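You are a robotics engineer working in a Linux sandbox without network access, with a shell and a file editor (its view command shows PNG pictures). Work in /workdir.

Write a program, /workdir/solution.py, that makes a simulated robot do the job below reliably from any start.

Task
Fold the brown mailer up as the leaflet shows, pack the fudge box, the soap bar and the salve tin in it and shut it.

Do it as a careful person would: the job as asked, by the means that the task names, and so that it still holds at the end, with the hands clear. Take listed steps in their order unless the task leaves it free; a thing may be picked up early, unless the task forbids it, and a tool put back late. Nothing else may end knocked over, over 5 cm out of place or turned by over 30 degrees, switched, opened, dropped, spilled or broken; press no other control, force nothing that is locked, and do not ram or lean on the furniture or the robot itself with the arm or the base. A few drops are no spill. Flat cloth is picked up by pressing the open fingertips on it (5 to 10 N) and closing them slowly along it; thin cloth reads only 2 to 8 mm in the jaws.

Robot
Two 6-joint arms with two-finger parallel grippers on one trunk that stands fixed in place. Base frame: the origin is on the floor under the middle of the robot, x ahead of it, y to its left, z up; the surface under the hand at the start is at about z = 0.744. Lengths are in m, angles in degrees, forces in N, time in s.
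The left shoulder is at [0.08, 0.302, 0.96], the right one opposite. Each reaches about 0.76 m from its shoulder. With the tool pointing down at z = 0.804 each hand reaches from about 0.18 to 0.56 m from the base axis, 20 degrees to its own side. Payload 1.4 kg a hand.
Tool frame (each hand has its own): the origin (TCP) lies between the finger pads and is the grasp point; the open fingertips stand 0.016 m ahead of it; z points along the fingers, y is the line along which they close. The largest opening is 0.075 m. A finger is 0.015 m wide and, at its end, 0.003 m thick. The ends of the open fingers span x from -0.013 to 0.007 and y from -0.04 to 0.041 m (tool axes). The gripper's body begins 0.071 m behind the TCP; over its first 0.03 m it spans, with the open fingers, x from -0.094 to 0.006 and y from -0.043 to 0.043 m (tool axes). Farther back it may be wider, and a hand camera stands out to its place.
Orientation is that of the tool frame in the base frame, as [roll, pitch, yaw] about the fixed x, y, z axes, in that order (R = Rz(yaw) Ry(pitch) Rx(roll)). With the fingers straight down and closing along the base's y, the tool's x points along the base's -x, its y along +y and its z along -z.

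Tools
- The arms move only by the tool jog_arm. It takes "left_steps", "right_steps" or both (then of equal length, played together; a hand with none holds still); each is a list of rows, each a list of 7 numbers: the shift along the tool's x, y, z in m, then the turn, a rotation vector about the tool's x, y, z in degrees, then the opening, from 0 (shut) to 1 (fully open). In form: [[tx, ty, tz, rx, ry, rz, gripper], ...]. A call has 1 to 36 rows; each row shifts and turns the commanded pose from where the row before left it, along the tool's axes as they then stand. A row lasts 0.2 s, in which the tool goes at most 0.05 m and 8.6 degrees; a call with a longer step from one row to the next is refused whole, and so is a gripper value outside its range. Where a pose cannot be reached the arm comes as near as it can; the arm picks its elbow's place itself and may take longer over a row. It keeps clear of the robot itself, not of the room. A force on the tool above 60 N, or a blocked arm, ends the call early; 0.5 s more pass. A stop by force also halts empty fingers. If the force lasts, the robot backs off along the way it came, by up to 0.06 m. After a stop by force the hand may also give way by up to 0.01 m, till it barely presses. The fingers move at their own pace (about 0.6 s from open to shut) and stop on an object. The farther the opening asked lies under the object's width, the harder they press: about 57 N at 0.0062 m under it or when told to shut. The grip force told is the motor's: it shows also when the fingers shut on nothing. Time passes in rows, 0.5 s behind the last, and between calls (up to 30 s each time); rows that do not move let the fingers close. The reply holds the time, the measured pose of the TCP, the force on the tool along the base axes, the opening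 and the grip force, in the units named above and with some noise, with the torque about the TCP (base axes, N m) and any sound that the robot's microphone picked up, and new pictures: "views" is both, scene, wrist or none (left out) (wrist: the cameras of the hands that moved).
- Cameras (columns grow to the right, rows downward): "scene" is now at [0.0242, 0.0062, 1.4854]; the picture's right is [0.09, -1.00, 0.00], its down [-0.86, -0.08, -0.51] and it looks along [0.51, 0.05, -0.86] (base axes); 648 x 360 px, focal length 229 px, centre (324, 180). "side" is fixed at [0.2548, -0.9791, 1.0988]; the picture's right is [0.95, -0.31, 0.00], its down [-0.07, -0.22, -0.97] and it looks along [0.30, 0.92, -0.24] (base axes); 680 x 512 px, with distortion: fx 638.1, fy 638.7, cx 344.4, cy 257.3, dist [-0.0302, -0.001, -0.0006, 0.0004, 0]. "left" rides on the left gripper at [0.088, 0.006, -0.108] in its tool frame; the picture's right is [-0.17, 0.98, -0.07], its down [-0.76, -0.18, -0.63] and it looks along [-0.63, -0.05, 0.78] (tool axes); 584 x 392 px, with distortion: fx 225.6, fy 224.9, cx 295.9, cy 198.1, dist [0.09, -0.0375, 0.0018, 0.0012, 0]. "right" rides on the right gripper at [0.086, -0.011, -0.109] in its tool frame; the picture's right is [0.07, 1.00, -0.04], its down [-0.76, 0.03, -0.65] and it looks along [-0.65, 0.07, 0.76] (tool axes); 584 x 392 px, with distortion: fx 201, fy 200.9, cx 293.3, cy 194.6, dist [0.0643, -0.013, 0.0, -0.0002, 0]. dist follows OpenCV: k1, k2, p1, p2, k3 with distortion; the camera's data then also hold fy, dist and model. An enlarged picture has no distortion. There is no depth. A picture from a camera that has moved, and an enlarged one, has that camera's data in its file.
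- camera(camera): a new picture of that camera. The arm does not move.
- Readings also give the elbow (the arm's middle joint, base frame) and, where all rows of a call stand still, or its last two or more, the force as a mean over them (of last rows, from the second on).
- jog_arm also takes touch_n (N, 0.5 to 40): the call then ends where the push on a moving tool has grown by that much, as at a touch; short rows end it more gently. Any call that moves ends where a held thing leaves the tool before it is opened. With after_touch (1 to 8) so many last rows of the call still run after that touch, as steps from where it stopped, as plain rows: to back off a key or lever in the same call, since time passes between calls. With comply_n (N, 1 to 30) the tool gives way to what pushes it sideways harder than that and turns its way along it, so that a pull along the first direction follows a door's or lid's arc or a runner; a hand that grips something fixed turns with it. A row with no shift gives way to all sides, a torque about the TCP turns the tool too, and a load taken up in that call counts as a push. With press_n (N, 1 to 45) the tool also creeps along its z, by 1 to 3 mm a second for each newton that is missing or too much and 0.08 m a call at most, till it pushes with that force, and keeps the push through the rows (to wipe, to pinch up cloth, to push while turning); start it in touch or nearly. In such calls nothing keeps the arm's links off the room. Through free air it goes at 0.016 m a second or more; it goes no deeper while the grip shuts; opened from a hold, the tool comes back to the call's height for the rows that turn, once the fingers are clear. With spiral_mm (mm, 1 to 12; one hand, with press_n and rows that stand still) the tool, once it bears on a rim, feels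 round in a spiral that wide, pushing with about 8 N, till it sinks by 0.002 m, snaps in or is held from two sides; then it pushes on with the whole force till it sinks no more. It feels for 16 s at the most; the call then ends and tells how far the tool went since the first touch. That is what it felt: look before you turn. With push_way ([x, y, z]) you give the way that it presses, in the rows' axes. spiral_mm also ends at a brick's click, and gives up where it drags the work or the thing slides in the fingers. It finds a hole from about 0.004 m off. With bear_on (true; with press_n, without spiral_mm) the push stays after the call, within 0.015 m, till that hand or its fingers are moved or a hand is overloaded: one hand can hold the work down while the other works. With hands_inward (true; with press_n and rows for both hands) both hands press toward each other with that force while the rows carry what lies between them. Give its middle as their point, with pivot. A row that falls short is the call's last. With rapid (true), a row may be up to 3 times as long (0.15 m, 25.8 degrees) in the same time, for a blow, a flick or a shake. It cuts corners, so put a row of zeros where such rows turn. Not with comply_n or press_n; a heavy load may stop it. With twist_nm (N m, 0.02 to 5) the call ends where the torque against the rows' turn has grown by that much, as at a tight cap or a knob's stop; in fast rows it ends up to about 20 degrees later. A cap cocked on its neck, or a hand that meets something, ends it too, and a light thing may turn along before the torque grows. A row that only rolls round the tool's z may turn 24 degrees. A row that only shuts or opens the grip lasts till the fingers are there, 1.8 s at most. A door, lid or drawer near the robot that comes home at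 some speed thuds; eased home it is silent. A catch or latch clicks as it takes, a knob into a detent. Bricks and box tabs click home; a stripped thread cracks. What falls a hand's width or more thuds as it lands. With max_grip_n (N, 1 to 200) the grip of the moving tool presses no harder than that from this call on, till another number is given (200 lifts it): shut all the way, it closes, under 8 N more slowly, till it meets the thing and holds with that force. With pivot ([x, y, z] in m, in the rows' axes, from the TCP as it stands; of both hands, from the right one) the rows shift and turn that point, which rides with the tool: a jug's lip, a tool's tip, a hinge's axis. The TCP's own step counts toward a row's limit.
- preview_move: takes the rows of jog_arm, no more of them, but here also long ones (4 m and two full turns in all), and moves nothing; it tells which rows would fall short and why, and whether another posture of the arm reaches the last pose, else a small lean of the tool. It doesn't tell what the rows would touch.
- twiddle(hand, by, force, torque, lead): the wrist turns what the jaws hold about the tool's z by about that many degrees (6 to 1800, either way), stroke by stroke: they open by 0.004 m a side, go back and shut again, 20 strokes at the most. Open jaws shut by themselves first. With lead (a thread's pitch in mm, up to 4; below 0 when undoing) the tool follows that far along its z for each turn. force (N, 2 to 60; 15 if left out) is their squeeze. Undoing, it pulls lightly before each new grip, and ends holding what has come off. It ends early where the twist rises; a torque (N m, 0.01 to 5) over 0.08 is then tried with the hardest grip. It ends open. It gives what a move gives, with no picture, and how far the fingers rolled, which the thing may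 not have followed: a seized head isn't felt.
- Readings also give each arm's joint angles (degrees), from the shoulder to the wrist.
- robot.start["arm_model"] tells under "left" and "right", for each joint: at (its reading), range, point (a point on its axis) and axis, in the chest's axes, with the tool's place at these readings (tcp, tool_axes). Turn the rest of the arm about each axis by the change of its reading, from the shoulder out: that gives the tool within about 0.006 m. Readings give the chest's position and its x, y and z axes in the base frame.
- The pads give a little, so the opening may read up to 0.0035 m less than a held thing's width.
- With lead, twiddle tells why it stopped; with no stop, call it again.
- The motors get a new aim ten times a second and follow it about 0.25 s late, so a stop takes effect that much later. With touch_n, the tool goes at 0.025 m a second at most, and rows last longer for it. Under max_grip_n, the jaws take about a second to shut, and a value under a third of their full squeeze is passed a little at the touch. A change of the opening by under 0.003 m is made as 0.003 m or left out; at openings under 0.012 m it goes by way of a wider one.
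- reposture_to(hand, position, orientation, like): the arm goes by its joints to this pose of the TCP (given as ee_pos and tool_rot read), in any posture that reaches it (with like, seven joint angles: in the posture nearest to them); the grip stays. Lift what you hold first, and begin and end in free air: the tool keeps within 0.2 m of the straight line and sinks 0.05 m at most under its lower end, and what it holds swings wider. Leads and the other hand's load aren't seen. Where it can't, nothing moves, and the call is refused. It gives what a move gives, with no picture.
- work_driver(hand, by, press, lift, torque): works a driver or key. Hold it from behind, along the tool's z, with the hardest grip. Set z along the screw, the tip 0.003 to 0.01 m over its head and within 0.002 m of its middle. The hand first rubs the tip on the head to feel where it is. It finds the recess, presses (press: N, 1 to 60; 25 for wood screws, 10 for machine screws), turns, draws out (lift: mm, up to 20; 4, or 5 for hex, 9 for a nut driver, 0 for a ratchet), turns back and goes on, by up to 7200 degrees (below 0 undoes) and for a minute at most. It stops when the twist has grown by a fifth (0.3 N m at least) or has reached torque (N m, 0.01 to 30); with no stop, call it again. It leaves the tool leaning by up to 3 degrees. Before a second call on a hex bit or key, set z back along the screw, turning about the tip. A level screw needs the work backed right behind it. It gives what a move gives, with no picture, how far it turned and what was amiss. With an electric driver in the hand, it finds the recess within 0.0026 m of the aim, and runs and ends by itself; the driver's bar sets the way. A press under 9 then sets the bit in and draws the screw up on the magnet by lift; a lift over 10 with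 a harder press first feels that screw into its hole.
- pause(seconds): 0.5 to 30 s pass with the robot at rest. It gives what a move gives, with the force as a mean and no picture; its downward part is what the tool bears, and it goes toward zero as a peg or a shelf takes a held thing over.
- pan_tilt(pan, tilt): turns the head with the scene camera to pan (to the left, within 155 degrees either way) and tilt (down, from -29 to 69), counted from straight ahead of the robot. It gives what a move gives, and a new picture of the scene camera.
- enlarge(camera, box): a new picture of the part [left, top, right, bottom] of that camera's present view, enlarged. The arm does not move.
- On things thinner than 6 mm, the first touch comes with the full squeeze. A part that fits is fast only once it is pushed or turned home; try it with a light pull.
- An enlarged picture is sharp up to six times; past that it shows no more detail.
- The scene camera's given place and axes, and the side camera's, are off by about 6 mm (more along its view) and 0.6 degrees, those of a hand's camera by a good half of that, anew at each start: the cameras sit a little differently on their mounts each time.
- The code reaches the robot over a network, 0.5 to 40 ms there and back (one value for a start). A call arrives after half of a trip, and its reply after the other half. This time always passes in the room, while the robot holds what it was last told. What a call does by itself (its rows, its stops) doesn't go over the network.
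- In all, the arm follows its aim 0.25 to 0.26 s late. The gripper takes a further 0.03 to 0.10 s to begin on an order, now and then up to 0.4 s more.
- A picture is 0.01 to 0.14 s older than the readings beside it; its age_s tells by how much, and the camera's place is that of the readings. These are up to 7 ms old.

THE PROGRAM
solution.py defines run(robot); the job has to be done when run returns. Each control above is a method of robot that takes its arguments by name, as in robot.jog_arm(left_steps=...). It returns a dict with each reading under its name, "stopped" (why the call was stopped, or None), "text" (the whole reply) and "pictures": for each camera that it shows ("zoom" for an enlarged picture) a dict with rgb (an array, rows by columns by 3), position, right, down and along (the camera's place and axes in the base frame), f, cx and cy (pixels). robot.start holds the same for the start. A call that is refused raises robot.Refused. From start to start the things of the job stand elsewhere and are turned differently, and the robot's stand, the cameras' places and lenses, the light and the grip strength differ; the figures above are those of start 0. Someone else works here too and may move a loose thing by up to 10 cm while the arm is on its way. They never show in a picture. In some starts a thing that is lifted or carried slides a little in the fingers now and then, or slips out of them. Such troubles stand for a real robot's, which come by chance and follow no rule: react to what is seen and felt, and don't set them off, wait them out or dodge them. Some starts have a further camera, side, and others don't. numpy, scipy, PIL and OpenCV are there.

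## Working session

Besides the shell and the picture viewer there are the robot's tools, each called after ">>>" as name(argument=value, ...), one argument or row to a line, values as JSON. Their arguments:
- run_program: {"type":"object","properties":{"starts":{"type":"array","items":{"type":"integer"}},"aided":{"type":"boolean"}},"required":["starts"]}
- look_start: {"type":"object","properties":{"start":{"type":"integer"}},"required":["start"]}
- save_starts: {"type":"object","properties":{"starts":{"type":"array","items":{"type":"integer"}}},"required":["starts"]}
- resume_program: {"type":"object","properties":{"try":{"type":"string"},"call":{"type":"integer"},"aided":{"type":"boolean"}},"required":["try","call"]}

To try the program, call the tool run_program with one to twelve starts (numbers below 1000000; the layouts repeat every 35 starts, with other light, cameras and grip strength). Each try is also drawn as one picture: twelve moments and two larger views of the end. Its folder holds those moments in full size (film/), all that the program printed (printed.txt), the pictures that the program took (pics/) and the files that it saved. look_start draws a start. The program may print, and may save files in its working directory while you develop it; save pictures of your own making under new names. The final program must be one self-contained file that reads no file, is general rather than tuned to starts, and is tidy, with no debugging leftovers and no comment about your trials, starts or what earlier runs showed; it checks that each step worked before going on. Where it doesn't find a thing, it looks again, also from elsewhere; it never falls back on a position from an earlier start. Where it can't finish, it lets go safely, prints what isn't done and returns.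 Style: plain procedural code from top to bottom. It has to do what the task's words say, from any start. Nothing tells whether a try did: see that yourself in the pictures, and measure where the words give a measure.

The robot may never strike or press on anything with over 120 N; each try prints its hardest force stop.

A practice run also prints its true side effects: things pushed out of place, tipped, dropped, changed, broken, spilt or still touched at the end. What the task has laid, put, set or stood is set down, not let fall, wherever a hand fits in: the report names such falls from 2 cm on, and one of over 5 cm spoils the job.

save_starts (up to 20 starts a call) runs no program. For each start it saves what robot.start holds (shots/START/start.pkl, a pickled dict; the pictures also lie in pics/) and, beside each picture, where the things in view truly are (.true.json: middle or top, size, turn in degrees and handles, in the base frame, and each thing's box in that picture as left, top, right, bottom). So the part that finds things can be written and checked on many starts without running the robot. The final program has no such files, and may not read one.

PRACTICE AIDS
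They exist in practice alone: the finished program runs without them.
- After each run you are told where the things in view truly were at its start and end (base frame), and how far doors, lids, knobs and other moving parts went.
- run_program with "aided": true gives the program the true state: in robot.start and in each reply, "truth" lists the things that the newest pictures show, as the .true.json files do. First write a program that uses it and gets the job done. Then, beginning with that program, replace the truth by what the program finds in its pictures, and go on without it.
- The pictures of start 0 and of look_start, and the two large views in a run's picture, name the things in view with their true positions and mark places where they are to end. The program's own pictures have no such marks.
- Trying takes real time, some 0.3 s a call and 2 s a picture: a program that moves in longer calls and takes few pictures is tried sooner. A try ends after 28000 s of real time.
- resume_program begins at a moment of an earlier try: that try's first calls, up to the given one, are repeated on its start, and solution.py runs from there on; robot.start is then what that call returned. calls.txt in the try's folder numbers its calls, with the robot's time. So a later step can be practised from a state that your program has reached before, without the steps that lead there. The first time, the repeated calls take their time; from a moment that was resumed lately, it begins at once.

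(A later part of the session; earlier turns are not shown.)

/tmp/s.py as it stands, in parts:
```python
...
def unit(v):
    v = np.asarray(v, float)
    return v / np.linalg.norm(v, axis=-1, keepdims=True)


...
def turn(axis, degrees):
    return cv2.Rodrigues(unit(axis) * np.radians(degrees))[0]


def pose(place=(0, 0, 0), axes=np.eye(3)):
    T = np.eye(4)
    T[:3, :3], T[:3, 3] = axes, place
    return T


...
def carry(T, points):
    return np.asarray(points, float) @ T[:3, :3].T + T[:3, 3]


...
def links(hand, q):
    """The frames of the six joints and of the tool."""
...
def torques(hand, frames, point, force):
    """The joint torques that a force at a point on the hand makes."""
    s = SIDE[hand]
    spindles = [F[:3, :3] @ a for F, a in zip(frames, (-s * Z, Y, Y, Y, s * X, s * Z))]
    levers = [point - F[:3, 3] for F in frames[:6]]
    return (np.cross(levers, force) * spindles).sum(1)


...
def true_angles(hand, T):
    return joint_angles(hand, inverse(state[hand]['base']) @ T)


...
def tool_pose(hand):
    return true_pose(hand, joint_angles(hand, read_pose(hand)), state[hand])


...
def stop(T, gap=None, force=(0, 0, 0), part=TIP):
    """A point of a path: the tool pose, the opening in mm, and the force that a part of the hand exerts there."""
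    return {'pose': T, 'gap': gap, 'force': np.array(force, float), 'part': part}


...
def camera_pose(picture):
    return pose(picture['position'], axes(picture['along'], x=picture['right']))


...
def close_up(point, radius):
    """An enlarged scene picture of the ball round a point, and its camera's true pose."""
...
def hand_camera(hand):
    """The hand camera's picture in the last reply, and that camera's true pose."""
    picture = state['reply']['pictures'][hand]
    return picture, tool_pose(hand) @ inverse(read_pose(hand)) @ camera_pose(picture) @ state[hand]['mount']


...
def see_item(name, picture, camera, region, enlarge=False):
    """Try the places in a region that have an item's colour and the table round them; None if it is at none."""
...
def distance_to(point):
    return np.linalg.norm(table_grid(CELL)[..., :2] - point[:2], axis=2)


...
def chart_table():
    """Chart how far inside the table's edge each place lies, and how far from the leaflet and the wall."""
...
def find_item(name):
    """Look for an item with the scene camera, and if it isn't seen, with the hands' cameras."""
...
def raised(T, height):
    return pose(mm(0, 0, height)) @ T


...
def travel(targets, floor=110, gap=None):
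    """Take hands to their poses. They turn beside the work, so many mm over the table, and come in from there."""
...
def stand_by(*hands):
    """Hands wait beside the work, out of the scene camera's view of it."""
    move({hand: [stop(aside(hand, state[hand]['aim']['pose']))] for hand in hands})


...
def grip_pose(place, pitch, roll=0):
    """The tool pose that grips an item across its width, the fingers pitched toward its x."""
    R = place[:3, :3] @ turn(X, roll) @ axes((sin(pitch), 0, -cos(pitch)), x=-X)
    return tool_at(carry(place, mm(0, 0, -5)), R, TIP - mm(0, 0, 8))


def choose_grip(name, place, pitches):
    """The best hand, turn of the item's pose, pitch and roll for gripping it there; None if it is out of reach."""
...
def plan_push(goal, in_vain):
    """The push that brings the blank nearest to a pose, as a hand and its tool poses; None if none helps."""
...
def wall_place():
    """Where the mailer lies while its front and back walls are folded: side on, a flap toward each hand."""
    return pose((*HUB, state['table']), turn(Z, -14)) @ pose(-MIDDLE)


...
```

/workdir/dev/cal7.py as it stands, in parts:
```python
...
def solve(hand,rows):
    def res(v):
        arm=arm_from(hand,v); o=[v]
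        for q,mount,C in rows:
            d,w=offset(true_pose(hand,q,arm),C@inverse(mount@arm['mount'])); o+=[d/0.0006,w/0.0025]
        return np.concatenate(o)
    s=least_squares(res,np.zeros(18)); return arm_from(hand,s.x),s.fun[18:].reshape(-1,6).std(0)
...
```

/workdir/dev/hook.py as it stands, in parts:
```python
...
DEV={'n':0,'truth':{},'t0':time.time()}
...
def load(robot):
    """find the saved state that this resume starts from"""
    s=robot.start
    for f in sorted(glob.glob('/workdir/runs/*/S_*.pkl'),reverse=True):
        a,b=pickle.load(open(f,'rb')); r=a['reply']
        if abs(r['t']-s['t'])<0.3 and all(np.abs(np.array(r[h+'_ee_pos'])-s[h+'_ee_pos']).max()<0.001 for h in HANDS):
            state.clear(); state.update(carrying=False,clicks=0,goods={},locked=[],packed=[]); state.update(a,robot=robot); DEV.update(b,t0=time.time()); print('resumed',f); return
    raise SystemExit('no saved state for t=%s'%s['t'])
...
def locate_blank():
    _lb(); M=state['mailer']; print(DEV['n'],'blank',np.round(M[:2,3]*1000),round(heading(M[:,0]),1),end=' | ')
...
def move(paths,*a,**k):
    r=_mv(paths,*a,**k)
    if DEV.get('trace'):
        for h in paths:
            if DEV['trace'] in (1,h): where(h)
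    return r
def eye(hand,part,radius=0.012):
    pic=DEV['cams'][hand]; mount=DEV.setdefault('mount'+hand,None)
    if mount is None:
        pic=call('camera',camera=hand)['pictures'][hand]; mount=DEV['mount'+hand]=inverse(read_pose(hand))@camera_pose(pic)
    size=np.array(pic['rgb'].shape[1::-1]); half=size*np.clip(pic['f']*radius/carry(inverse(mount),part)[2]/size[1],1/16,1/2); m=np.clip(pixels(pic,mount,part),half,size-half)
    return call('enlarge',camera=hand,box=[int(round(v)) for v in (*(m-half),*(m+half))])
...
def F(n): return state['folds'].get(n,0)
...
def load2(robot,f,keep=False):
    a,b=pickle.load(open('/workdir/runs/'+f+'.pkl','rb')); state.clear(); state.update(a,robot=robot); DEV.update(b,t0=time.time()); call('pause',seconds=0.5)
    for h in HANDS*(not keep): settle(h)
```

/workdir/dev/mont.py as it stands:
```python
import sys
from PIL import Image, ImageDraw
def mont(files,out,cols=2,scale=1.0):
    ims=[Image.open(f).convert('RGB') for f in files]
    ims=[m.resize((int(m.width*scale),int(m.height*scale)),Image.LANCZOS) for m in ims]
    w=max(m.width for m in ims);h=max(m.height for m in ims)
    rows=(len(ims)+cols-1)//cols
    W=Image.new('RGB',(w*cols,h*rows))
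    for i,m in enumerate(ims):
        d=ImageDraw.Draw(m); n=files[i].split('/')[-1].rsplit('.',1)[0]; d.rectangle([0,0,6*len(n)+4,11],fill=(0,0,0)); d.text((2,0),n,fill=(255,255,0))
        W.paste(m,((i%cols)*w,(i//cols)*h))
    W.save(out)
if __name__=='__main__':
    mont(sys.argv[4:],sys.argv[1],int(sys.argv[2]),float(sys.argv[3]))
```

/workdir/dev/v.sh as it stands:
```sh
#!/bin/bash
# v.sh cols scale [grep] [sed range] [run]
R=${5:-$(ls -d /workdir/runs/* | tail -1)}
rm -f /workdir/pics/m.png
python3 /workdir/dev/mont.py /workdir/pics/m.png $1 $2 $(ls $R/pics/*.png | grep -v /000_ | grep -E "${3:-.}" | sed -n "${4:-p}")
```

>>> resume_program(
  try="123_start90",
  call=176,
  aided=true,
)

```text
start 90: the program ran to its end; ended at 301 s after 25 calls; force stops 0; side effects: none; picture: runs/124_start90/film.png
truly, at the start (base frame, m): brown mailer middle [0.483, 0.014, 0.74], turned -59.0 degrees; fudge box middle [0.517, 0.262, 0.749], turned 97.0 degrees; brown mailer inside top [0.486, 0.016, 0.742], turned -59.0 degrees; soap bar middle [0.696, 0.272, 0.749], turned 2.0 degrees; salve tin middle [0.539, -0.288, 0.748], turned 110.0 degrees; brown mailer front wall middle [0.405, -0.033, 0.74], turned to 0.0 degrees (shut 90.0, open 0.0); brown mailer right front ear middle [0.468, -0.136, 0.74], turned to -0.0 degrees (shut 90.0, open 0.0); brown mailer left front ear middle [0.343, 0.071, 0.74], turned to -0.0 degrees (shut 90.0, open 0.0); brown mailer right outer wall middle [0.551, -0.098, 0.74], turned to -0.0 degrees (shut 90.0, open 0.0); brown mailer left outer wall middle [0.415, 0.126, 0.74], turned to -0.0 degrees (shut 90.0, open 0.0); brown mailer right wall top middle [0.569, -0.128, 0.74], turned to 0.0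 degrees (shut 90.0, open 0.0); brown mailer left wall top middle [0.396, 0.157, 0.74], turned to 0.0 degrees (shut 90.0, open 0.0); brown mailer right inner wall middle [0.587, -0.159, 0.74], turned to 0.0 degrees (shut 90.0, open 0.0); brown mailer back wall middle [0.561, 0.062, 0.74], turned to -0.0 degrees (shut 90.0, open 0.0); brown mailer left inner wall middle [0.378, 0.187, 0.74], turned to 0.0 degrees (shut 90.0, open 0.0); brown mailer right back ear middle [0.623, -0.043, 0.74], turned to 0.0 degrees (shut 90.0, open 0.0)
truly, at the end (base frame, m): brown mailer middle [0.391, 0.005, 0.74], turned -42.0 degrees; fudge box middle [0.558, 0.418, 0.749], turned 98.0 degrees; brown mailer inside top [0.394, 0.008, 0.742], turned -42.0 degrees; soap bar middle [0.696, 0.272, 0.749], turned 2.0 degrees; salve tin middle [0.539, -0.288, 0.748], turned 110.0 degrees; brown mailer front wall middle [0.353, -0.038, 0.772], turned to 93.6 degrees (shut 90.0, open 0.0); brown mailer right front ear middle [0.427, -0.127, 0.772], turned to -40.7 degrees (shut 90.0, open 0.0); brown mailer back wall middle [0.432, 0.05, 0.773], turned to 86.6 degrees (shut 90.0, open 0.0); brown mailer lid middle [0.437, 0.056, 0.862], turned to -2.5 degrees (shut 90.0, open 0.0); brown mailer right outer wall middle [0.489, -0.083, 0.74], turned to 0.5 degrees (shut 90.0, open 0.0); brown mailer left front ear middle [0.256, 0.026, 0.772], turned to -40.6 degrees (shut 90.0, open 0.0); brown mailer left lid wing middle [0.354, 0.13, 0.863], turned to 0.1 degrees (shut 90.0, open 0.0); brown mailer right lid wing middle [0.52, -0.018, 0.863], turned to 0.1 degrees (shut 90.0, open 0.0); brown mailer right back ear middle [0.528, -0.017, 0.77], turned to -33.2 degrees (shut 90.0, open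 0.0); brown mailer left back ear middle [0.354, 0.139, 0.77], turned to -33.1 degrees (shut 90.0, open 0.0); brown mailer right wall top middle [0.516, -0.107, 0.741], turned to 0.0 degrees (shut 90.0, open 0.0)
truly, parts that move: brown mailer front wall turns from 90 (shut) to 0 (open) degrees: 0 at the start, 0 to 160.4 on the way, 93.6 at the end; brown mailer right front ear turns from 90 (shut) to 0 (open) degrees: -0 at the start, -75.4 to -0 on the way, -40.7 at the end; brown mailer left front ear turns from 90 (shut) to 0 (open) degrees: -0 at the start, -75.4 to -0 on the way, -40.6 at the end; brown mailer right outer wall turns from 90 (shut) to 0 (open) degrees: -0 at the start, -0 to 0.5 on the way, 0.5 at the end; brown mailer left outer wall turns from 90 (shut) to 0 (open) degrees: -0 at the start, -0.6 to 3 on the way, 3 at the end; brown mailer right wall top turns from 90 (shut) to 0 (open) degrees: 0 at the start, -0.4 to 0 on the way, 0 at the end; brown mailer left wall top turns from 90 (shut) to 0 (open) degrees: 0 at the start, 0 to 0 on the way, -0 at the end; brown mailer right inner wall turns from 90 (shut) to 0 (open) degrees: 0 at the start, 0 to 0.5 on the way, 0.4 at the end
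181  t=288 ([0.388, -0.026, 0.74], -15.0, 0) fw=93 rfe=-41 lfe=-41 bw=94 rbe=-33 lbe=-33 l=-3 t=17
183  right at [ 25.1 -55.9  43.5] err [ 0.1 -0.4 -1.9] F [-0.9 -1.3 -0.1] gap 2.7 q [31. 45. 85. 54. 93. 46.]
184  t=293 ([0.388, -0.026, 0.74], -15.0, 0) fw=94 rfe=-41 lfe=-41 bw=93 rbe=-33 lbe=-33 l=-3 t=17
185  right at [ 17.8 -53.1  44.1] err [-0.3  0.1 -1.2] F [-0.6 -1.1 -0.2] gap 2.7 q [30. 44. 87. 53. 92. 56.]
186  t=294 ([0.393, -0.02, 0.741], -25.0, 0) fw=94 rfe=-41 lfe=-41 bw=93 rbe=-33 lbe=-33 l=-3 t=17
{'left outer wall': -0.6, 'left wall top': -0.0, 'left inner wall': 0.0}
188  right at [  8.4 -50.8  46.5] err [-2.3 -2.1  1.2] F [-1.8 -2.5  1.4] gap 2.9 q [31. 42. 90. 53. 91. 66.]
189  t=295 ([0.394, -0.02, 0.742], -34.0, 1) fw=94 rfe=-41 lfe=-41 bw=93 rbe=-33 lbe=-33 l=-3 t=17
{'left outer wall': 0.5, 'left wall top': -0.0, 'left inner wall': 0.0}
191 NOTE ['the right forearm leant on something, up to 6 N'] None
191  right at [ -2.5 -47.7  50.3] err [-5.7 -5.7  4.9] F [ 0.5  0.5 -0.7] gap 5.0 q [31. 40. 92. 53. 89. 76.]
192  t=296 ([0.389, -0.016, 0.744], -38.0, 2) fw=93 rfe=-41 lfe=-41 low=2 bw=94 rbe=-33 lbe=-33 l=-3 t=17
{'left outer wall': 1.5, 'left wall top': -0.0, 'left inner wall': 0.0}
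194 NOTE ['the right forearm leant on something, up to 9 N'] None
194  right at [-12.1 -42.5  53.6] err [-8.1 -9.4  8.2] F [ 3.3  3.8 -1.7] gap 8.9 q [32. 39. 94. 54. 89. 86.]
195  t=298 ([0.386, -0.011, 0.747], -41.0, 3) fw=92 rfe=-41 lfe=-41 low=3 bw=94 rbe=-33 lbe=-33 l=-3 t=17
{'left outer wall': 3.0, 'left wall top': -0.0, 'left inner wall': 0.0}
197 NOTE ['the right forearm leant on something, up to 12 N'] None
197  right at [-19.9 -32.9  55.5] err [ -9.5 -10.9  10.1] F [ 2.2  2.3 -3. ] gap 11.8 q [34. 38. 96. 53. 87. 97.]
198  t=299 ([0.387, -0.003, 0.75], -46.0, 6) fw=94 rfe=-41 lfe=-41 low=3 bw=92 rbe=-33 lbe=-33 l=-3 t=17
{'left outer wall': 3.0, 'left wall top': -0.0, 'left inner wall': 0.0}
200 NOTE ['the right forearm leant on something, up to 15 N'] None
201  t=301 ([0.391, 0.005, 0.74], -42.0, 0) fw=94 rfe=-41 lfe=-41 low=3 bw=87 rbe=-33 lbe=-33 l=-2 t=17
```

```bash
cd /workdir && dev/v.sh 2 1 zoom '1p;2p;3p;5p'
```

```text
(no output)
```

View /workdir/pics/m.png

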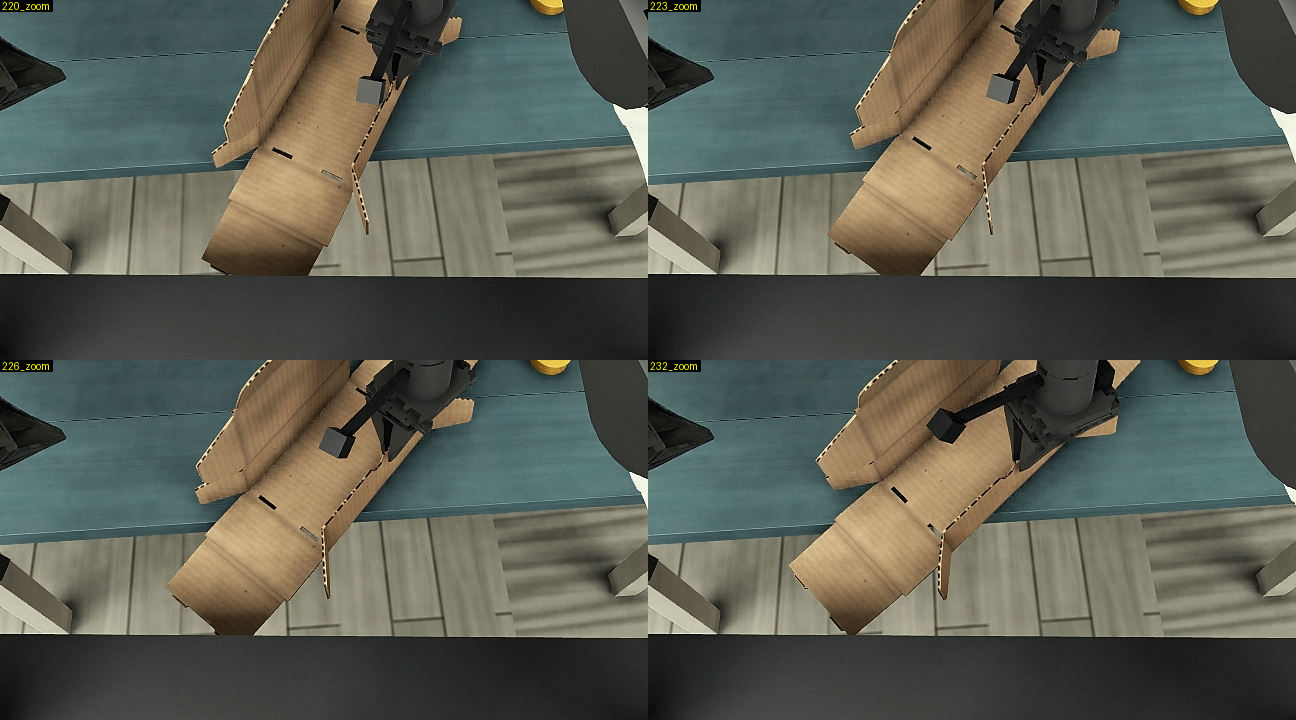

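```bash
cd /workdir && cat dev/dry.py | head -40; cat > dev/edge.py <<'E'
import pickle,json
exec(open('/workdir/dev/dry.py').read())
o=[]
for n in range(35):
    s=pickle.load(open(f'shots/{n}/start.pkl','rb')); pic=s['pictures']['scene']
    t=json.load(open(glob.glob(f'shots/{n}/pics/*scene.true.json')[0])); t=t if isinstance(t,list) else t['things']
    b=[x for x in t if x['name']=='brown mailer'][0]; state['table']=b['centre'][2]-0.0015; state['mailer']=pose((*b['centre'][:2],state['table']),turn(Z,b['yaw']))
    scene_picture=lambda: (pic,camera_pose(pic))
    chart_table(); I=state['inside']>0
    o.append(f"{n}:"+'/'.join(str(5*I[:,int((y+0.9)/CELL)].argmax()) for y in (0.2,0,-0.2)))
print(*o)
E
python3 dev/edge.py
```

```text
# offline checker: runs the program's moves without a robot; logs leeway and clearances
import glob
for _f in sorted(glob.glob('/workdir/src/*.py')): exec(compile(open(_f).read(),_f,'exec'))
from scipy.spatial import cKDTree
np.set_printoptions(precision=3,suppress=True,linewidth=170)
LOG=[]
def _box(x,y,z,d=8):
    g=[np.linspace(a,b,max(2,int((b-a)/d)+1)) for a,b in (x,y,z)]; P=np.stack(np.meshgrid(*g),-1).reshape(-1,3)
    return P[np.any([(P[:,i]==g[i][0])|(P[:,i]==g[i][-1]) for i in range(3)],0)]
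_F=[]
for h in (0,3,6,10,14,18,23,28,34,40,47,54,62,67,73):
    lo=np.interp(h,(0,40,62,73),(-9.5,-47,-95,-100)); t=np.interp(h,(0,28,73),(2.3,6.5,27))
    for x in np.linspace(lo,4,max(3,int((4-lo)/5))):
        for y in (0,t/2,t): _F.append((x,y,16-h))
_F=np.array(_F)
_B=np.r_[_box((-94,6),(-48,48),(-87,-57)),_box((-76,-12),(-32,32),(-200,-87),12),_box((76,112),(-22,22),(-135,-92)),_box((6,80),(-8,8),(-125,-110))]
def cloud(gap): return np.r_[_F+(0,gap/2,0),(_F+(0,gap/2,0))*(1,-1,1),_B]/1000
def arm_cloud(hand,aim):
    fr=links(hand,true_angles(hand,aim['pose'])); return np.array([a[:3,3]*(1-u)+b[:3,3]*u for a,b in ((fr[2],fr[3]),(fr[3],fr[4]),(fr[4],fr[4]@pose(mm(55,0,0)))) for u in np.linspace(0,1,8)])
def panel_clear(P,place,folds,skip=()):
    out={}
    for n,T in panel_poses(place,folds).items():
        if n is None or n in skip: continue
        p=carry(inverse(T),P); c=PANELS[n]['outline']; o=unit(np.cross(np.roll(c,-1,0)-c,Z))
        d=np.maximum((p@o.T-(c*o).sum(1)).max(1),0); out[n]=np.hypot(d,np.maximum(np.abs(p[:,2]-0.0015)-0.0015,0)).min()*1000
    return out
_nr=next_row
def next_row(hand,aim):
    r=_nr(hand,aim); LOG.append((hand,aim,state[hand]['order'],state[OTHER[hand]]['aim'],state['mailer'],dict(state['folds']),state.get('tag'))); return r
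def call(name,**kw):
    r={'stopped':None,'text':'','t':0}
    for h in HANDS:
        q=true_angles(h,state[h]['aim']['pose']); T=links(h,q-sag(h,q))[-1]
        r.update({h+'_ee_pos':T[:3,3],h+'_tool_rot':Rotation.from_matrix(T[:3,:3]).as_euler('xyz',True),h+'_opening':state[h]['aim']['gap']/1000})
    state['reply']=r; return r
def fresh(x,y,yaw,folds={}):
    state.clear(); LOG.clear(); state.update(carrying=False,clicks=0,table=0.744,mailer=pose((x,y,0.744),turn(Z,yaw)),folds=dict(folds))
    for h in HANDS:
        T=tool_at((0.36,0.3*SIDE[h],0.894),axes((0.2,-0.3*SIDE[h],-1),x=-X))
        state[h]={'base':np.eye(4),'zeros':np.zeros(6),'mount':np.eye(4),'lead':np.zeros(6),'order':T,'aim':stop(T,75)}
0:0/0/0 1:275/285/290 2:0/0/70 3:220/235/250 4:70/10/75 5:190/175/175 6:235/245/250 7:215/190/180 8:185/185/185 9:210/220/235 10:225/210/200 11:305/305/310 12:285/285/290 13:245/235/225 14:210/230/250 15:225/245/270 16:205/225/245 17:0/0/0 18:230/210/195 19:0/0/0 20:290/305/315 21:190/190/190 22:230/220/215 23:200/185/175 24:175/170/165 25:225/220/210 26:190/205/225 27:195/200/200 28:310/285/265 29:215/240/260 30:275/285/290 31:285/260/240 32:60/0/25 33:295/280/260 34:175/175/175
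```

```bash
cd /workdir && cat > dev/edge2.py <<'E'
import pickle,glob,sys
o=[]
for f in sorted(sum([glob.glob(f'runs/{a}*/S_cal.pkl') for a in sys.argv[1:]],[])):
    a,_=pickle.load(open(f,'rb')); I=a['inside']>0; n=int(f.split('start')[1].split('/')[0]); r=I[90]
    o.append(f"{n}({n%35}):"+'/'.join(str(5*I[:,int((y+0.9)/0.005)].argmax()) for y in (0.2,0,-0.2))+f" y{5*r.argmax()-900}..{900-5*r[::-1].argmax()}")
print(*o,sep=' | ')
E
python3 dev/edge2.py 115 117 123; cat > solution.py <<'E'
exec(open('/workdir/dev/hook.py').read())
def run(robot):
    load2(robot,'123_start82/S_clear'); DEV['trace']=1
    locate_blank()
    for i in range(2):
        plan=plan_push(wall_place(),[]); h,P=plan
        print([np.round(carry(T,TIP)*1000) for T in P],np.round(P[0][:3,:3],2),[round(1000*(carry(T,SHUT_HAND_CORNERS)[:,2].min()-state['table'])) for T in P])
        poses=P; hand=h
        ways = unit(np.gradient([carry(T, TIP) for T in poses], axis=0))
        path = [stop(raised(T, -1), force=1.1 * ahead - 1.2 * Z) for T, ahead in zip(poses, ways)]
        travel({hand: raised(poses[0], 55)}, floor=55, gap=0)
        move({hand: [stop(raised(poses[0], up)) for up in (14, 6, 1, -3, -5)]}, speed=0.1); close_up(carry(P[0],TIP),0.15)
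        for s in path[1:]:
            move({hand:[s]},speed=0.1); close_up(carry(P[0],TIP),0.15)
            if np.linalg.norm(lag(hand)) > 0.018: break
        back = pose(-0.005 * ways[-1]) @ tool_pose(hand)
        move({hand: [stop(back, force=-Z), stop(raised(back, 5)), stop(raised(back, 70))]}, speed=0.15)
        stand_by(hand); locate_blank()
E
```

```text
70(0):225/220/215 y-580..715 | 71(1):280/285/290 y-565..735 | 72(2):265/265/270 y-550..755 | 73(3):215/230/245 y-660..645 | 74(4):165/165/160 y-695..605 | 75(5):90/5/0 y-735..575 | 76(6):240/245/250 y-580..720 | 77(7):205/175/160 y-660..645 | 78(8):175/170/165 y-675..730 | 79(9):220/230/245 y-620..685 | 80(10):225/205/190 y-750..565 | 81(11):315/315/315 y-635..660 | 82(12):310/310/310 y-725..570 | 83(13):235/230/225 y-705..585 | 85(15):215/240/260 y-535..770 | 86(16):0/0/0 y-610..760 | 76(6):240/245/250 y-580..720 | 77(7):205/175/160 y-660..650 | 80(10):225/205/190 y-750..565 | 82(12):310/310/310 y-725..570 | 87(17):210/215/215 y-660..635 | 88(18):215/200/185 y-615..695 | 89(19):190/180/170 y-660..635 | 90(20):295/305/320 y-685..615 | 92(22):220/215/210 y-635..670 | 93(23):205/190/175 y-795..515 | 94(24):160/155/155 y-685..610 | 95(25):215/205/195 y-770..520
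```

>>> resume_program(
  try="123_start82",
  call=57,
  aided=true,
)

```text
start 82: the program crashed; ended at 133 s after 37 calls; force stops 1, the hardest at 60 N; side effects: none; picture: runs/125_start82/film.png
truly, at the start (base frame, m): brown mailer middle [0.455, -0.061, 0.736], turned -107.0 degrees; fudge box middle [0.453, 0.235, 0.745], turned -136.0 degrees; brown mailer inside top [0.459, -0.062, 0.738], turned -107.0 degrees; soap bar middle [0.633, 0.269, 0.745], turned -46.0 degrees; salve tin middle [0.394, -0.505, 0.744], turned 43.0 degrees; brown mailer right front ear middle [0.333, -0.151, 0.736], turned to -0.0 degrees (shut 90.0, open 0.0); brown mailer right wall top middle [0.406, -0.221, 0.736], turned to 0.0 degrees (shut 90.0, open 0.0); brown mailer right inner wall middle [0.396, -0.254, 0.736], turned to 0.0 degrees (shut 90.0, open 0.0); brown mailer right outer wall middle [0.417, -0.186, 0.736], turned to -0.0 degrees (shut 90.0, open 0.0); brown mailer right back ear middle [0.506, -0.203, 0.736], turned to 0.0 degrees (shut 90.0, open 0.0); brown mailer front wall middle [0.368, -0.034, 0.736], turned to 0.0 degrees (shut 90.0, open 0.0); brown mailer back wall middle [0.543, -0.088, 0.736], turned to -0.0 degrees (shut 90.0, open 0.0); brown mailer right lid wing middle [0.597, -0.22, 0.736], turned to 0.0 degrees (shut 90.0, open 0.0); brown mailer left front ear middle [0.404, 0.081, 0.736], turned to -0.0 degrees (shut 90.0, open 0.0); brown mailer lid middle [0.629, -0.114, 0.736], turned to -0.0 degrees (shut 90.0, open 0.0); brown mailer left outer wall middle [0.493, 0.064, 0.736], turned to -0.0 degrees (shut 90.0, open 0.0)
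truly, at the end (base frame, m): brown mailer middle [0.433, -0.05, 0.736], turned -101.0 degrees; fudge box middle [0.396, 0.425, 0.745], turned -135.0 degrees; brown mailer inside top [0.437, -0.051, 0.738], turned -101.0 degrees; soap bar middle [0.633, 0.269, 0.745], turned -46.0 degrees; salve tin middle [0.394, -0.505, 0.744], turned 43.0 degrees; brown mailer right lid wing middle [0.59, -0.195, 0.736], turned to 0.0 degrees (shut 90.0, open 0.0); brown mailer tuck flap middle [0.696, -0.102, 0.736], turned to 0.0 degrees (shut 90.0, open 0.0); brown mailer lid middle [0.611, -0.086, 0.736], turned to 0.0 degrees (shut 90.0, open 0.0); brown mailer right back ear middle [0.498, -0.187, 0.736], turned to 0.0 degrees (shut 90.0, open 0.0); brown mailer back wall middle [0.523, -0.068, 0.736], turned to -0.0 degrees (shut 90.0, open 0.0); brown mailer left lid wing middle [0.633, 0.023, 0.736], turned to 0.0 degrees (shut 90.0, open 0.0); brown mailer right outer wall middle [0.408, -0.179, 0.736], turned to -0.0 degrees (shut 90.0, open 0.0); brown mailer right wall top middle [0.401, -0.214, 0.736], turned to 0.0 degrees (shut 90.0, open 0.0); brown mailer right inner wall middle [0.394, -0.248, 0.736], turned to 0.0 degrees (shut 90.0, open 0.0); brown mailer left back ear middle [0.545, 0.051, 0.736], turned to 0.0 degrees (shut 90.0, open 0.0); brown mailer left outer wall middle [0.459, 0.078, 0.736], turned to 0.0 degrees (shut 90.0, open 0.0)
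truly, parts that move: brown mailer right front ear turns from 90 (shut) to 0 (open) degrees: -0 at the start, -0 to -0 on the way, 0 at the end; brown mailer right wall top turns from 90 (shut) to 0 (open) degrees: 0 at the start, 0 to 0 on the way, 0 at the end; brown mailer right inner wall turns from 90 (shut) to 0 (open) degrees: 0 at the start, 0 to 0 on the way, 0 at the end; brown mailer right outer wall turns from 90 (shut) to 0 (open) degrees: -0 at the start, -0 to -0 on the way, -0 at the end; brown mailer right back ear turns from 90 (shut) to 0 (open) degrees: 0 at the start, 0 to 0 on the way, 0 at the end; brown mailer front wall turns from 90 (shut) to 0 (open) degrees: 0 at the start, 0 to 0 on the way, 0 at the end; brown mailer back wall turns from 90 (shut) to 0 (open) degrees: -0 at the start, -0 to -0 on the way, -0 at the end; brown mailer right lid wing turns from 90 (shut) to 0 (open) degrees: 0 at the start, 0 to 0 on the way, 0 at the end
  6.8  9.8] F [ 1.4 -3.5 -0.2] gap 0.0 q [ 20.  69.  73. -17.  87.  43.]
78  right at [-98.6 187.4   8.5] err [-2.4  6.1  9.5] F [-0.1 -3.1 -1. ] gap 0.0 q [ 22.  67.  76. -19.  87.  43.]
80  right at [-109.8  165.9    8.9] err [-1.3  7.8  9.9] F [ 3.3 -5.5  0.7] gap 0.0 q [ 24.  66.  80. -21.  88.  43.]
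82  right at [-123.6  139.4    8.5] err [-4.3  5.2  9.5] F [ 1.7 -2.2 -0.8] gap 0.0 q [ 27.  64.  81. -19.  88.  43.]
84  right at [-120.6  144.9   77.9] err [ 0.9  0.9 -0.6] F [ 4.  -4.   1.7] gap 0.0 q [ 26.  55.  81. -10.  87.  43.]
85  right at [230.5  28.7  78.4] err [ 0.1 -0.  -0.1] F [ 1.4 -1.7  1.3] gap 0.0 q [ -7.  10. 163. -46.  82.  39.]
87 blank [439. -41.] -101.7 | 87 t=125 push ('right', array([409.,  -5.]), -63.7)
[array([ 667., -188.,  733.]), array([ 669., -176.,  733.]), array([ 677., -151.,  733.]), array([ 683., -126.,  733.]), array([ 687., -100.,  733.]), array([689., -74., 733.]), array([688., -47., 733.]), array([685., -21., 733.]), array([681.,   4., 733.]), array([674.,  30., 733.])] [[-0.62  0.37  0.69]
 [ 0.6   0.79  0.13]
 [-0.5   0.5  -0.71]] [35, 33, 28, 23, 18, 18, 18, 18, 18, 18]
88  right at [ 98.3 251.   54.6] err [-0.2 -1.5 -0.4] F [-2.5  6.3 -0.8] gap 0.0 q [ 7. 53. 83.  1. 87. 42.]
89  right at [ 98.4 254.2   3.8] err [-0.1  1.6  8.8] F [-3.   5.  -4.1] gap 0.0 q [ 7. 60. 83. -6. 87. 42.]
91  right at [ 94.9 252.5   3.2] err [8.4 0.  4.2] F [-6.1  4.5 -6.5] gap 0.0 q [ 7. 60. 83. -6. 87. 42.]
93 NOTE ['stopped in row 2 (right hand): the force on the tool passed its limit at 60 N (the readings are from after the stop); the commanded pose is now the measured one'] stopped in row 2 (right hand): the force on the tool passed its limit at 60 N (the readings are from after the stop); the commanded pose is now the measured one
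Traceback (most recent call last):
  File "solution.py", line 14, in run
    move({hand:[s]},speed=0.1); close_up(carry(P[0],TIP),0.15)
    ~~~~^^^^^^^^^^^^^^^^^^^^^^
  File "<string>", line 52, in move
  File "/workdir/src/a_base.py", line 268, in move
    require(flap_gave, 'an arm was stopped on its way')
    ~~~~~~~^^^^^^^^^^^^^^^^^^^^^^^^^^^^^^^^^^^^^^^^^^^^
  File "/workdir/src/a_base.py", line 95, in require
    raise RuntimeError(trouble)
RuntimeError: an arm was stopped on its way
```

```bash
cd /workdir && head -20 runs/125_start82/printed.txt | cut -c1-330; dev/v.sh 2 1 zoom '2p;4p;13p;14p'; ls runs/125_start82/pics | grep -c zoom.png
```

```text
62 blank [461. -51.] -107.3 | 62 t=102 push ('right', array([329., -30.]), -78.9)
[array([ 758., -149.,  733.]), array([ 747., -146.,  733.]), array([ 736., -122.,  733.]), array([724., -98., 733.]), array([711., -76., 733.]), array([696., -54., 733.]), array([680., -33., 733.]), array([663., -14., 733.]), array([644.,   5., 733.]), array([625.,  23., 733.])] [[-0.55  0.25  0.8 ]
 [ 0.61  0.78  0.17]
 [-0.58  0.58 -0.57]] [18, 18, 18, 18, 18, 18, 18, 18, 18, 22]
63  right at [  5.5 311.4  53.9] err [ 0.4 -1.3 -1.1] F [-5.   9.  -1.6] gap 0.0 q [ 9. 72. 53.  2. 87. 43.]
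64  right at [  3.3 315.3   5. ] err [-1.8  2.6 10. ] F [-2.9  5.4 -2.9] gap 0.0 q [ 9. 79. 51. -5. 87. 43.]
66  right at [  3.2 302.4   6.1] err [-1.8  1.7  7.1] F [ 2.2 -5.9 -0.4] gap 0.0 q [ 9. 75. 58. -8. 87. 43.]
68  right at [-14.9 289.2   8.3] err [-0.1  5.6  9.3] F [ 3.6 -7.5  0.2] gap 0.0 q [ 11.  74.  61. -10.  87.  43.]
70  right at [-35.1 270.1   8.6] err [-1.6  4.9  9.6] F [ 2.9 -5.3  0. ] gap 0.0 q [ 14.  73.  64. -12.  87.  43.]
72  right at [-52.3 251.9   8.5] err [-1.2  6.2  9.5] F [ 1.9 -4.5 -0.3] gap 0.0 q [ 16.  72.  66. -13.  87.  43.]
74  right at [-69.7 230.6   9. ] err [-2.2  5.4 10. ] F [ 2.8 -6.6  0.9] gap 0.0 q [ 18.  70.  70. -15.  87.  43.]
76  right at [-84.1 210.5   8.8] err [-1.6  6.8  9.8] F [ 1.4 -3.5 -0.2] gap 0.0 q [ 20.  69.  73. -17.  87.  43.]
78  right at [-98.6 187.4   8.5] err [-2.4  6.1  9.5] F [-0.1 -3.1 -1. ] gap 0.0 q [ 22.  67.  76. -19.  87.  43.]
80  right at [-109.8  165.9    8.9] err [-1.3  7.8  9.9] F [ 3.3 -5.5  0.7] gap 0.0 q [ 24.  66.  80. -21.  88.  43.]
82  right at [-123.6  139.4    8.5] err [-4.3  5.2  9.5] F [ 1.7 -2.2 -0.8] gap 0.0 q [ 27.  64.  81. -19.  88.  43.]
84  right at [-120.6  144.9   77.9] err [ 0.9  0.9 -0.6] F [ 4.  -4.   1.7] gap 0.0 q [ 26.  55.  81. -10.  87.  43.]
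85  right at [230.5  28.7  78.4] err [ 0.1 -0.  -0.1] F [ 1.4 -1.7  1.3] gap 0.0 q [ -7.  10. 163. -46.  82.  39.]
87 blank [439. -41.] -101.7 | 87 t=125 push ('right', array([409.,  -5.]), -63.7)
[array([ 667., -188.,  733.]), array([ 669., -176.,  733.]), array([ 677., -151.,  733.]), array([ 683., -126.,  733.]), array([ 687., -100.,  733.]), array([689., -74., 733.]), array([688., -47., 733.]), array([685., -21., 733.]), array([681.,   4., 733.]), array([674.,  30., 733.])] [[-0.62  0.37  0.69]
 [ 0.6   0.79  0.13]
14
```

View /workdir/pics/m.png

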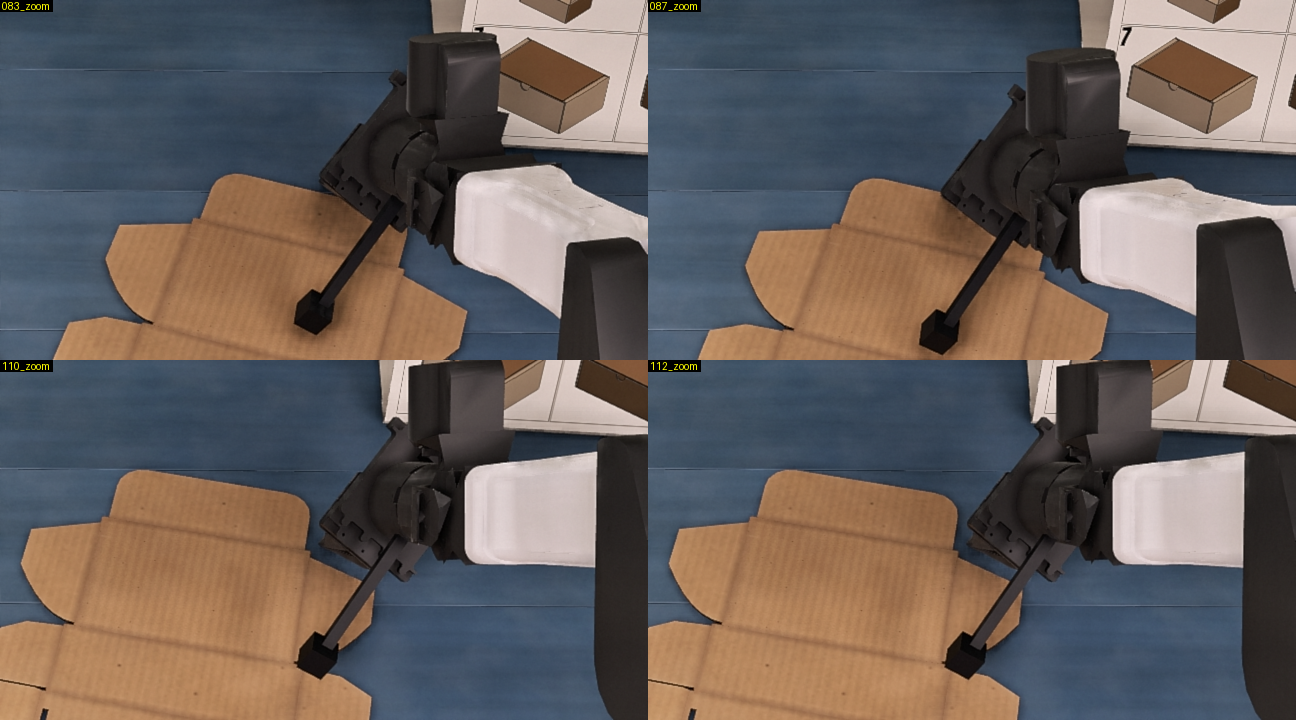

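```bash
cd /workdir && cat dev/ed.py; cat > /tmp/w.py <<'E'
import pickle
exec(open('/workdir/dev/dry.py').read())
a,_=pickle.load(open('runs/123_start82/S_clear.pkl','rb')); state.update(a)
for p,yaw in (((461,-51),-107.3),((439,-41),-101.7),((445,-26),-92.4),((376,-65),-63.3),((359,9),-57),((341,15),-42.7),((378,37),-27)):
    state['mailer']=pose((p[0]/1000,p[1]/1000,state['table']),turn(Z,yaw)); hand,P=plan_push(wall_place(),[])
    tr=np.array([carry(T,TIP) for T in P]); o=[]
    for T,ahead in zip(P,unit(np.gradient(tr,axis=0))):
        fr=links(hand,true_angles(hand,T)); J=np.array([torques(hand,fr,carry(fr[-1],TIP),f) for f in np.eye(3)]); F=np.linalg.solve(J/STIFFNESS@J.T,ahead)
        o.append(f'{-F[2]/np.hypot(*F[:2]):.2f}/{np.linalg.norm(F)/1000:.1f}')
    print(hand,np.round(tr[[1,-1],:2]*1000).tolist(),round(np.degrees(np.arccos(-P[1][2,2]))),*o)
E
python3 /tmp/w.py
cat > solution.py <<'E'
exec(open('/workdir/dev/hook.py').read())
def run(robot):
    load2(robot,'123_start89/S_cal'); hand='left'; name='fudge box'
    find_item(name); place=state['goods'][name]['pose']; hand,yaw,pitch,roll=choose_grip(name,place,ANY_PITCH)
    place = place @ pose(axes=turn(Z, yaw))
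    fly(hand, raised(grip_pose(place, pitch, roll), 55), 75, wait=0.6, views='wrist')
    item = see_item(name, *hand_camera(hand), distance_to(place[:, 3]) < 0.15)
    grip = grip_pose(pose(item['pose'][:3,3],place[:3,:3]), pitch, roll)
    move({hand: [stop(raised(grip, 40), 62), stop(raised(grip, 8)), stop(grip)]}, speed=0.1)
    def tell(): r=state['reply']; print(f"{r['t']:.1f}:{r['left_opening']*1000:.1f}/{r['left_grasp_force']}",end=' ')
    for n in (3,4,5,6,7,7.9,9,10):
        print('\nforce',n); tell()
        move({hand: [stop(grip, 0)]}, max_grip_n=n); tell()
        for i in range(4): move({hand: [stop(grip, 0)]}); tell()
        move({hand: [stop(raised(grip,10), 0),stop(grip)]},speed=0.05); tell()
        move({hand: [stop(grip, 62)]},wait=0.6); tell()
E
```

```text
def sub(f,a,b,n=1):
    f='/workdir/src/'+f if '/' not in f else f
    s=open(f).read(); assert s.count(a)>=1,(f,a); open(f,'w').write(s.replace(a,b) if n==0 else s.replace(a,b,n))
def redef(f,text):
    """replace top-level functions by name (append before the following def if new)"""
    import re
    f='/workdir/src/'+f; s=open(f).read(); parts=re.split(r'\n\n\n(?=def )',text.strip('\n')); pending=''
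    for p in parts:
        name=re.match(r'def (\w+)',p).group(1); m=re.search(r'^def '+name+r'\(.*?(?=\n\n\n|\n\Z)',s,re.S|re.M)
        if m: s=s[:m.start()]+pending+p+s[m.end():]; pending=''
        else: pending+=p+'\n\n\n'
    if pending: s+='\n\n'+pending.rstrip('\n')+'\n'
    open(f,'w').write(s)
def drop(f,name):
    import re
    f='/workdir/src/'+f; s=open(f).read(); m=re.search(r'\n\n^def '+name+r'\(.*?\n(?=\n\n|\Z)',s,re.S|re.M); open(f,'w').write(s[:m.start()]+s[m.end():])
right [[747.0, -145.0], [625.0, 23.0]] 55 -0.59/1.2 -0.59/0.5 -0.49/0.2 -0.53/0.2 -0.56/0.3 -0.58/0.3 -0.60/0.3 -0.61/0.3 -0.63/0.4 -0.64/0.3
right [[669.0, -177.0], [673.0, 29.0]] 46 0.72/0.4 0.73/0.5 0.71/0.6 0.67/0.7 0.64/0.7 0.62/0.7 0.61/0.6 0.60/0.5 0.59/0.5 0.58/0.5
right [[637.0, -181.0], [630.0, 26.0]] 31 0.63/0.2 0.71/0.3 0.73/0.4 0.72/0.4 0.70/0.4 0.68/0.4 0.66/0.4 0.64/0.4 0.62/0.4 0.62/0.5
right [[610.0, -112.0], [606.0, 17.0]] 42 -0.11/0.1 0.71/0.5 0.73/0.7 0.71/0.6 0.69/0.6 0.68/0.5 0.67/0.5
left [[627.0, 80.0], [592.0, 173.0]] 36 -0.73/0.7 -0.75/0.6 -0.76/0.4 -0.78/0.4 -0.80/0.4 -0.80/0.3
right [[338.0, -151.0], [434.0, -127.0]] 0 0.15/0.1 0.22/0.1 0.23/0.1 0.27/0.1 0.31/0.1 0.32/0.1
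left [[366.0, 292.0], [330.0, 232.0]] 5 0.57/0.3 0.32/0.2 0.29/0.2 0.49/0.3 0.62/0.3
```

>>> resume_program(
  try="123_start89",
  call=37,
  aided=true,
)

```text
start 89: the program ran to its end; ended at 133 s after 64 calls; force stops 0; side effects: fudge broken; the hand isn't clear of fudge; picture: runs/126_start89/film.png
truly, at the start (base frame, m): brown mailer middle [0.289, 0.083, 0.751], turned -101.0 degrees; fudge box middle [0.486, 0.25, 0.76], turned 44.0 degrees; brown mailer inside top [0.293, 0.083, 0.753], turned -101.0 degrees; soap bar middle [0.413, 0.383, 0.76], turned 19.0 degrees; salve tin middle [0.346, -0.368, 0.758], turned -161.0 degrees; brown mailer right outer wall middle [0.265, -0.045, 0.751], turned to -0.0 degrees (shut 90.0, open 0.0); brown mailer left wall top middle [0.32, 0.247, 0.751], turned to 0.0 degrees (shut 90.0, open 0.0); brown mailer left outer wall middle [0.313, 0.212, 0.751], turned to -0.0 degrees (shut 90.0, open 0.0); brown mailer right wall top middle [0.259, -0.081, 0.751], turned to 0.0 degrees (shut 90.0, open 0.0); brown mailer left inner wall middle [0.326, 0.282, 0.751], turned to 0.0 degrees (shut 90.0, open 0.0); brown mailer right front ear middle [0.179, -0.019, 0.751], turned to -0.0 degrees (shut 90.0, open 0.0); brown mailer right back ear middle [0.356, -0.052, 0.751], turned to 0.0 degrees (shut 90.0, open 0.0); brown mailer left back ear middle [0.4, 0.186, 0.751], turned to 0.0 degrees (shut 90.0, open 0.0); brown mailer right inner wall middle [0.252, -0.115, 0.751], turned to 0.0 degrees (shut 90.0, open 0.0); brown mailer left front ear middle [0.223, 0.219, 0.751], turned to -0.0 degrees (shut 90.0, open 0.0); brown mailer front wall middle [0.2, 0.1, 0.751], turned to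 0.0 degrees (shut 90.0, open 0.0)
truly, at the end (base frame, m): brown mailer middle [0.289, 0.083, 0.751], turned -101.0 degrees; fudge box middle [0.479, 0.244, 0.76], turned 44.0 degrees; brown mailer inside top [0.293, 0.083, 0.753], turned -101.0 degrees; soap bar middle [0.413, 0.383, 0.76], turned 19.0 degrees; salve tin middle [0.346, -0.368, 0.758], turned -161.0 degrees; brown mailer left lid wing middle [0.489, 0.159, 0.751], turned to 0.0 degrees (shut 90.0, open 0.0); brown mailer left back ear middle [0.4, 0.186, 0.751], turned to 0.0 degrees (shut 90.0, open 0.0); brown mailer left inner wall middle [0.326, 0.282, 0.751], turned to 0.0 degrees (shut 90.0, open 0.0); brown mailer left wall top middle [0.32, 0.247, 0.751], turned to 0.0 degrees (shut 90.0, open 0.0); brown mailer left outer wall middle [0.313, 0.212, 0.751], turned to -0.0 degrees (shut 90.0, open 0.0); brown mailer lid middle [0.468, 0.05, 0.751], turned to -0.0 degrees (shut 90.0, open 0.0); brown mailer back wall middle [0.379, 0.067, 0.751], turned to -0.0 degrees (shut 90.0, open 0.0); brown mailer tuck flap middle [0.553, 0.034, 0.751], turned to -0.0 degrees (shut 90.0, open 0.0); brown mailer left front ear middle [0.223, 0.219, 0.751], turned to -0.0 degrees (shut 90.0, open 0.0); brown mailer right lid wing middle [0.448, -0.059, 0.751], turned to 0.0 degrees (shut 90.0, open 0.0); brown mailer front wall middle [0.2, 0.1, 0.751], turned to 0.0 degrees (shut 90.0, open 0.0)
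truly, parts that move: brown mailer right outer wall turns from 90 (shut) to 0 (open) degrees: -0 at the start, -0 to -0 on the way, -0 at the end; brown mailer left wall top turns from 90 (shut) to 0 (open) degrees: 0 at the start, 0 to 0 on the way, 0 at the end; brown mailer left outer wall turns from 90 (shut) to 0 (open) degrees: -0 at the start, -0 to -0 on the way, -0 at the end; brown mailer right wall top turns from 90 (shut) to 0 (open) degrees: 0 at the start, 0 to 0 on the way, 0 at the end; brown mailer left inner wall turns from 90 (shut) to 0 (open) degrees: 0 at the start, 0 to 0 on the way, 0 at the end; brown mailer right front ear turns from 90 (shut) to 0 (open) degrees: -0 at the start, -0 to -0 on the way, -0 at the end; brown mailer right back ear turns from 90 (shut) to 0 (open) degrees: 0 at the start, 0 to 0 on the way, 0 at the end; brown mailer left back ear turns from 90 (shut) to 0 (open) degrees: 0 at the start, 0 to 0 on the way, 0 at the end
43 t=76 see fudge box ('fudge box', array([492., 235.]), 44, array([87., 41.]), 0.8)
44 t=80 see fudge box ('fudge box', array([494., 237.]), 44, array([87., 40.]), 1.1)

force 3
81.4:62.1/0.0 82.2:51.0/0.0 83.0:40.0/0.1 83.7:37.7/3.2 84.4:37.7/3.4 85.2:37.7/3.1 86.1:37.7/3.3 87.5:61.8/0.2 
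force 4
87.5:61.8/0.2 88.2:52.8/0.0 88.9:40.6/0.1 89.7:36.2/5.7 90.4:36.2/5.4 91.1:36.2/6.1 92.1:36.2/5.1 93.4:62.1/0.1 
force 5
93.4:62.1/0.1 94.8:43.2/0.0 95.5:36.0/5.8 96.2:35.7/5.5 97.0:36.0/5.0 97.7:35.7/5.7 98.7:35.7/5.0 100.0:61.8/0.1 
force 6
100.0:61.8/0.1 101.6:40.6/0.0 102.3:35.7/4.7 103.2:35.7/4.7 103.9:35.7/5.1 104.6:35.7/4.7 105.5:35.7/4.8 106.9:61.8/0.0 
force 7
106.9:61.8/0.0 108.5:39.7/0.0 109.3:35.4/4.9 110.0:35.4/5.6 110.8:35.4/5.7 111.5:35.4/5.5 112.4:35.4/5.7 113.8:62.3/0.1 
force 7.9
113.8:62.3/0.1 114.5:52.2/0.0 115.2:40.3/0.1 116.0:35.4/5.2 116.7:35.4/4.8 117.5:35.4/4.8 118.4:35.4/5.0 119.7:62.3/0.0 
force 9
119.7:62.3/0.0 121.3:41.2/0.1 122.0:34.5/6.1 122.8:34.5/5.8 123.5:34.5/6.4 124.2:34.5/6.3 125.2:34.5/6.0 126.5:61.5/0.1 
force 10
126.5:61.5/0.1 128.1:39.7/0.2 96 NOTE ['heard: crack'] None
128.8:33.9/10.6 129.5:33.1/6.6 130.3:33.1/6.5 131.0:33.1/6.8 131.9:33.1/6.2 133.3:62.1/0.0
```

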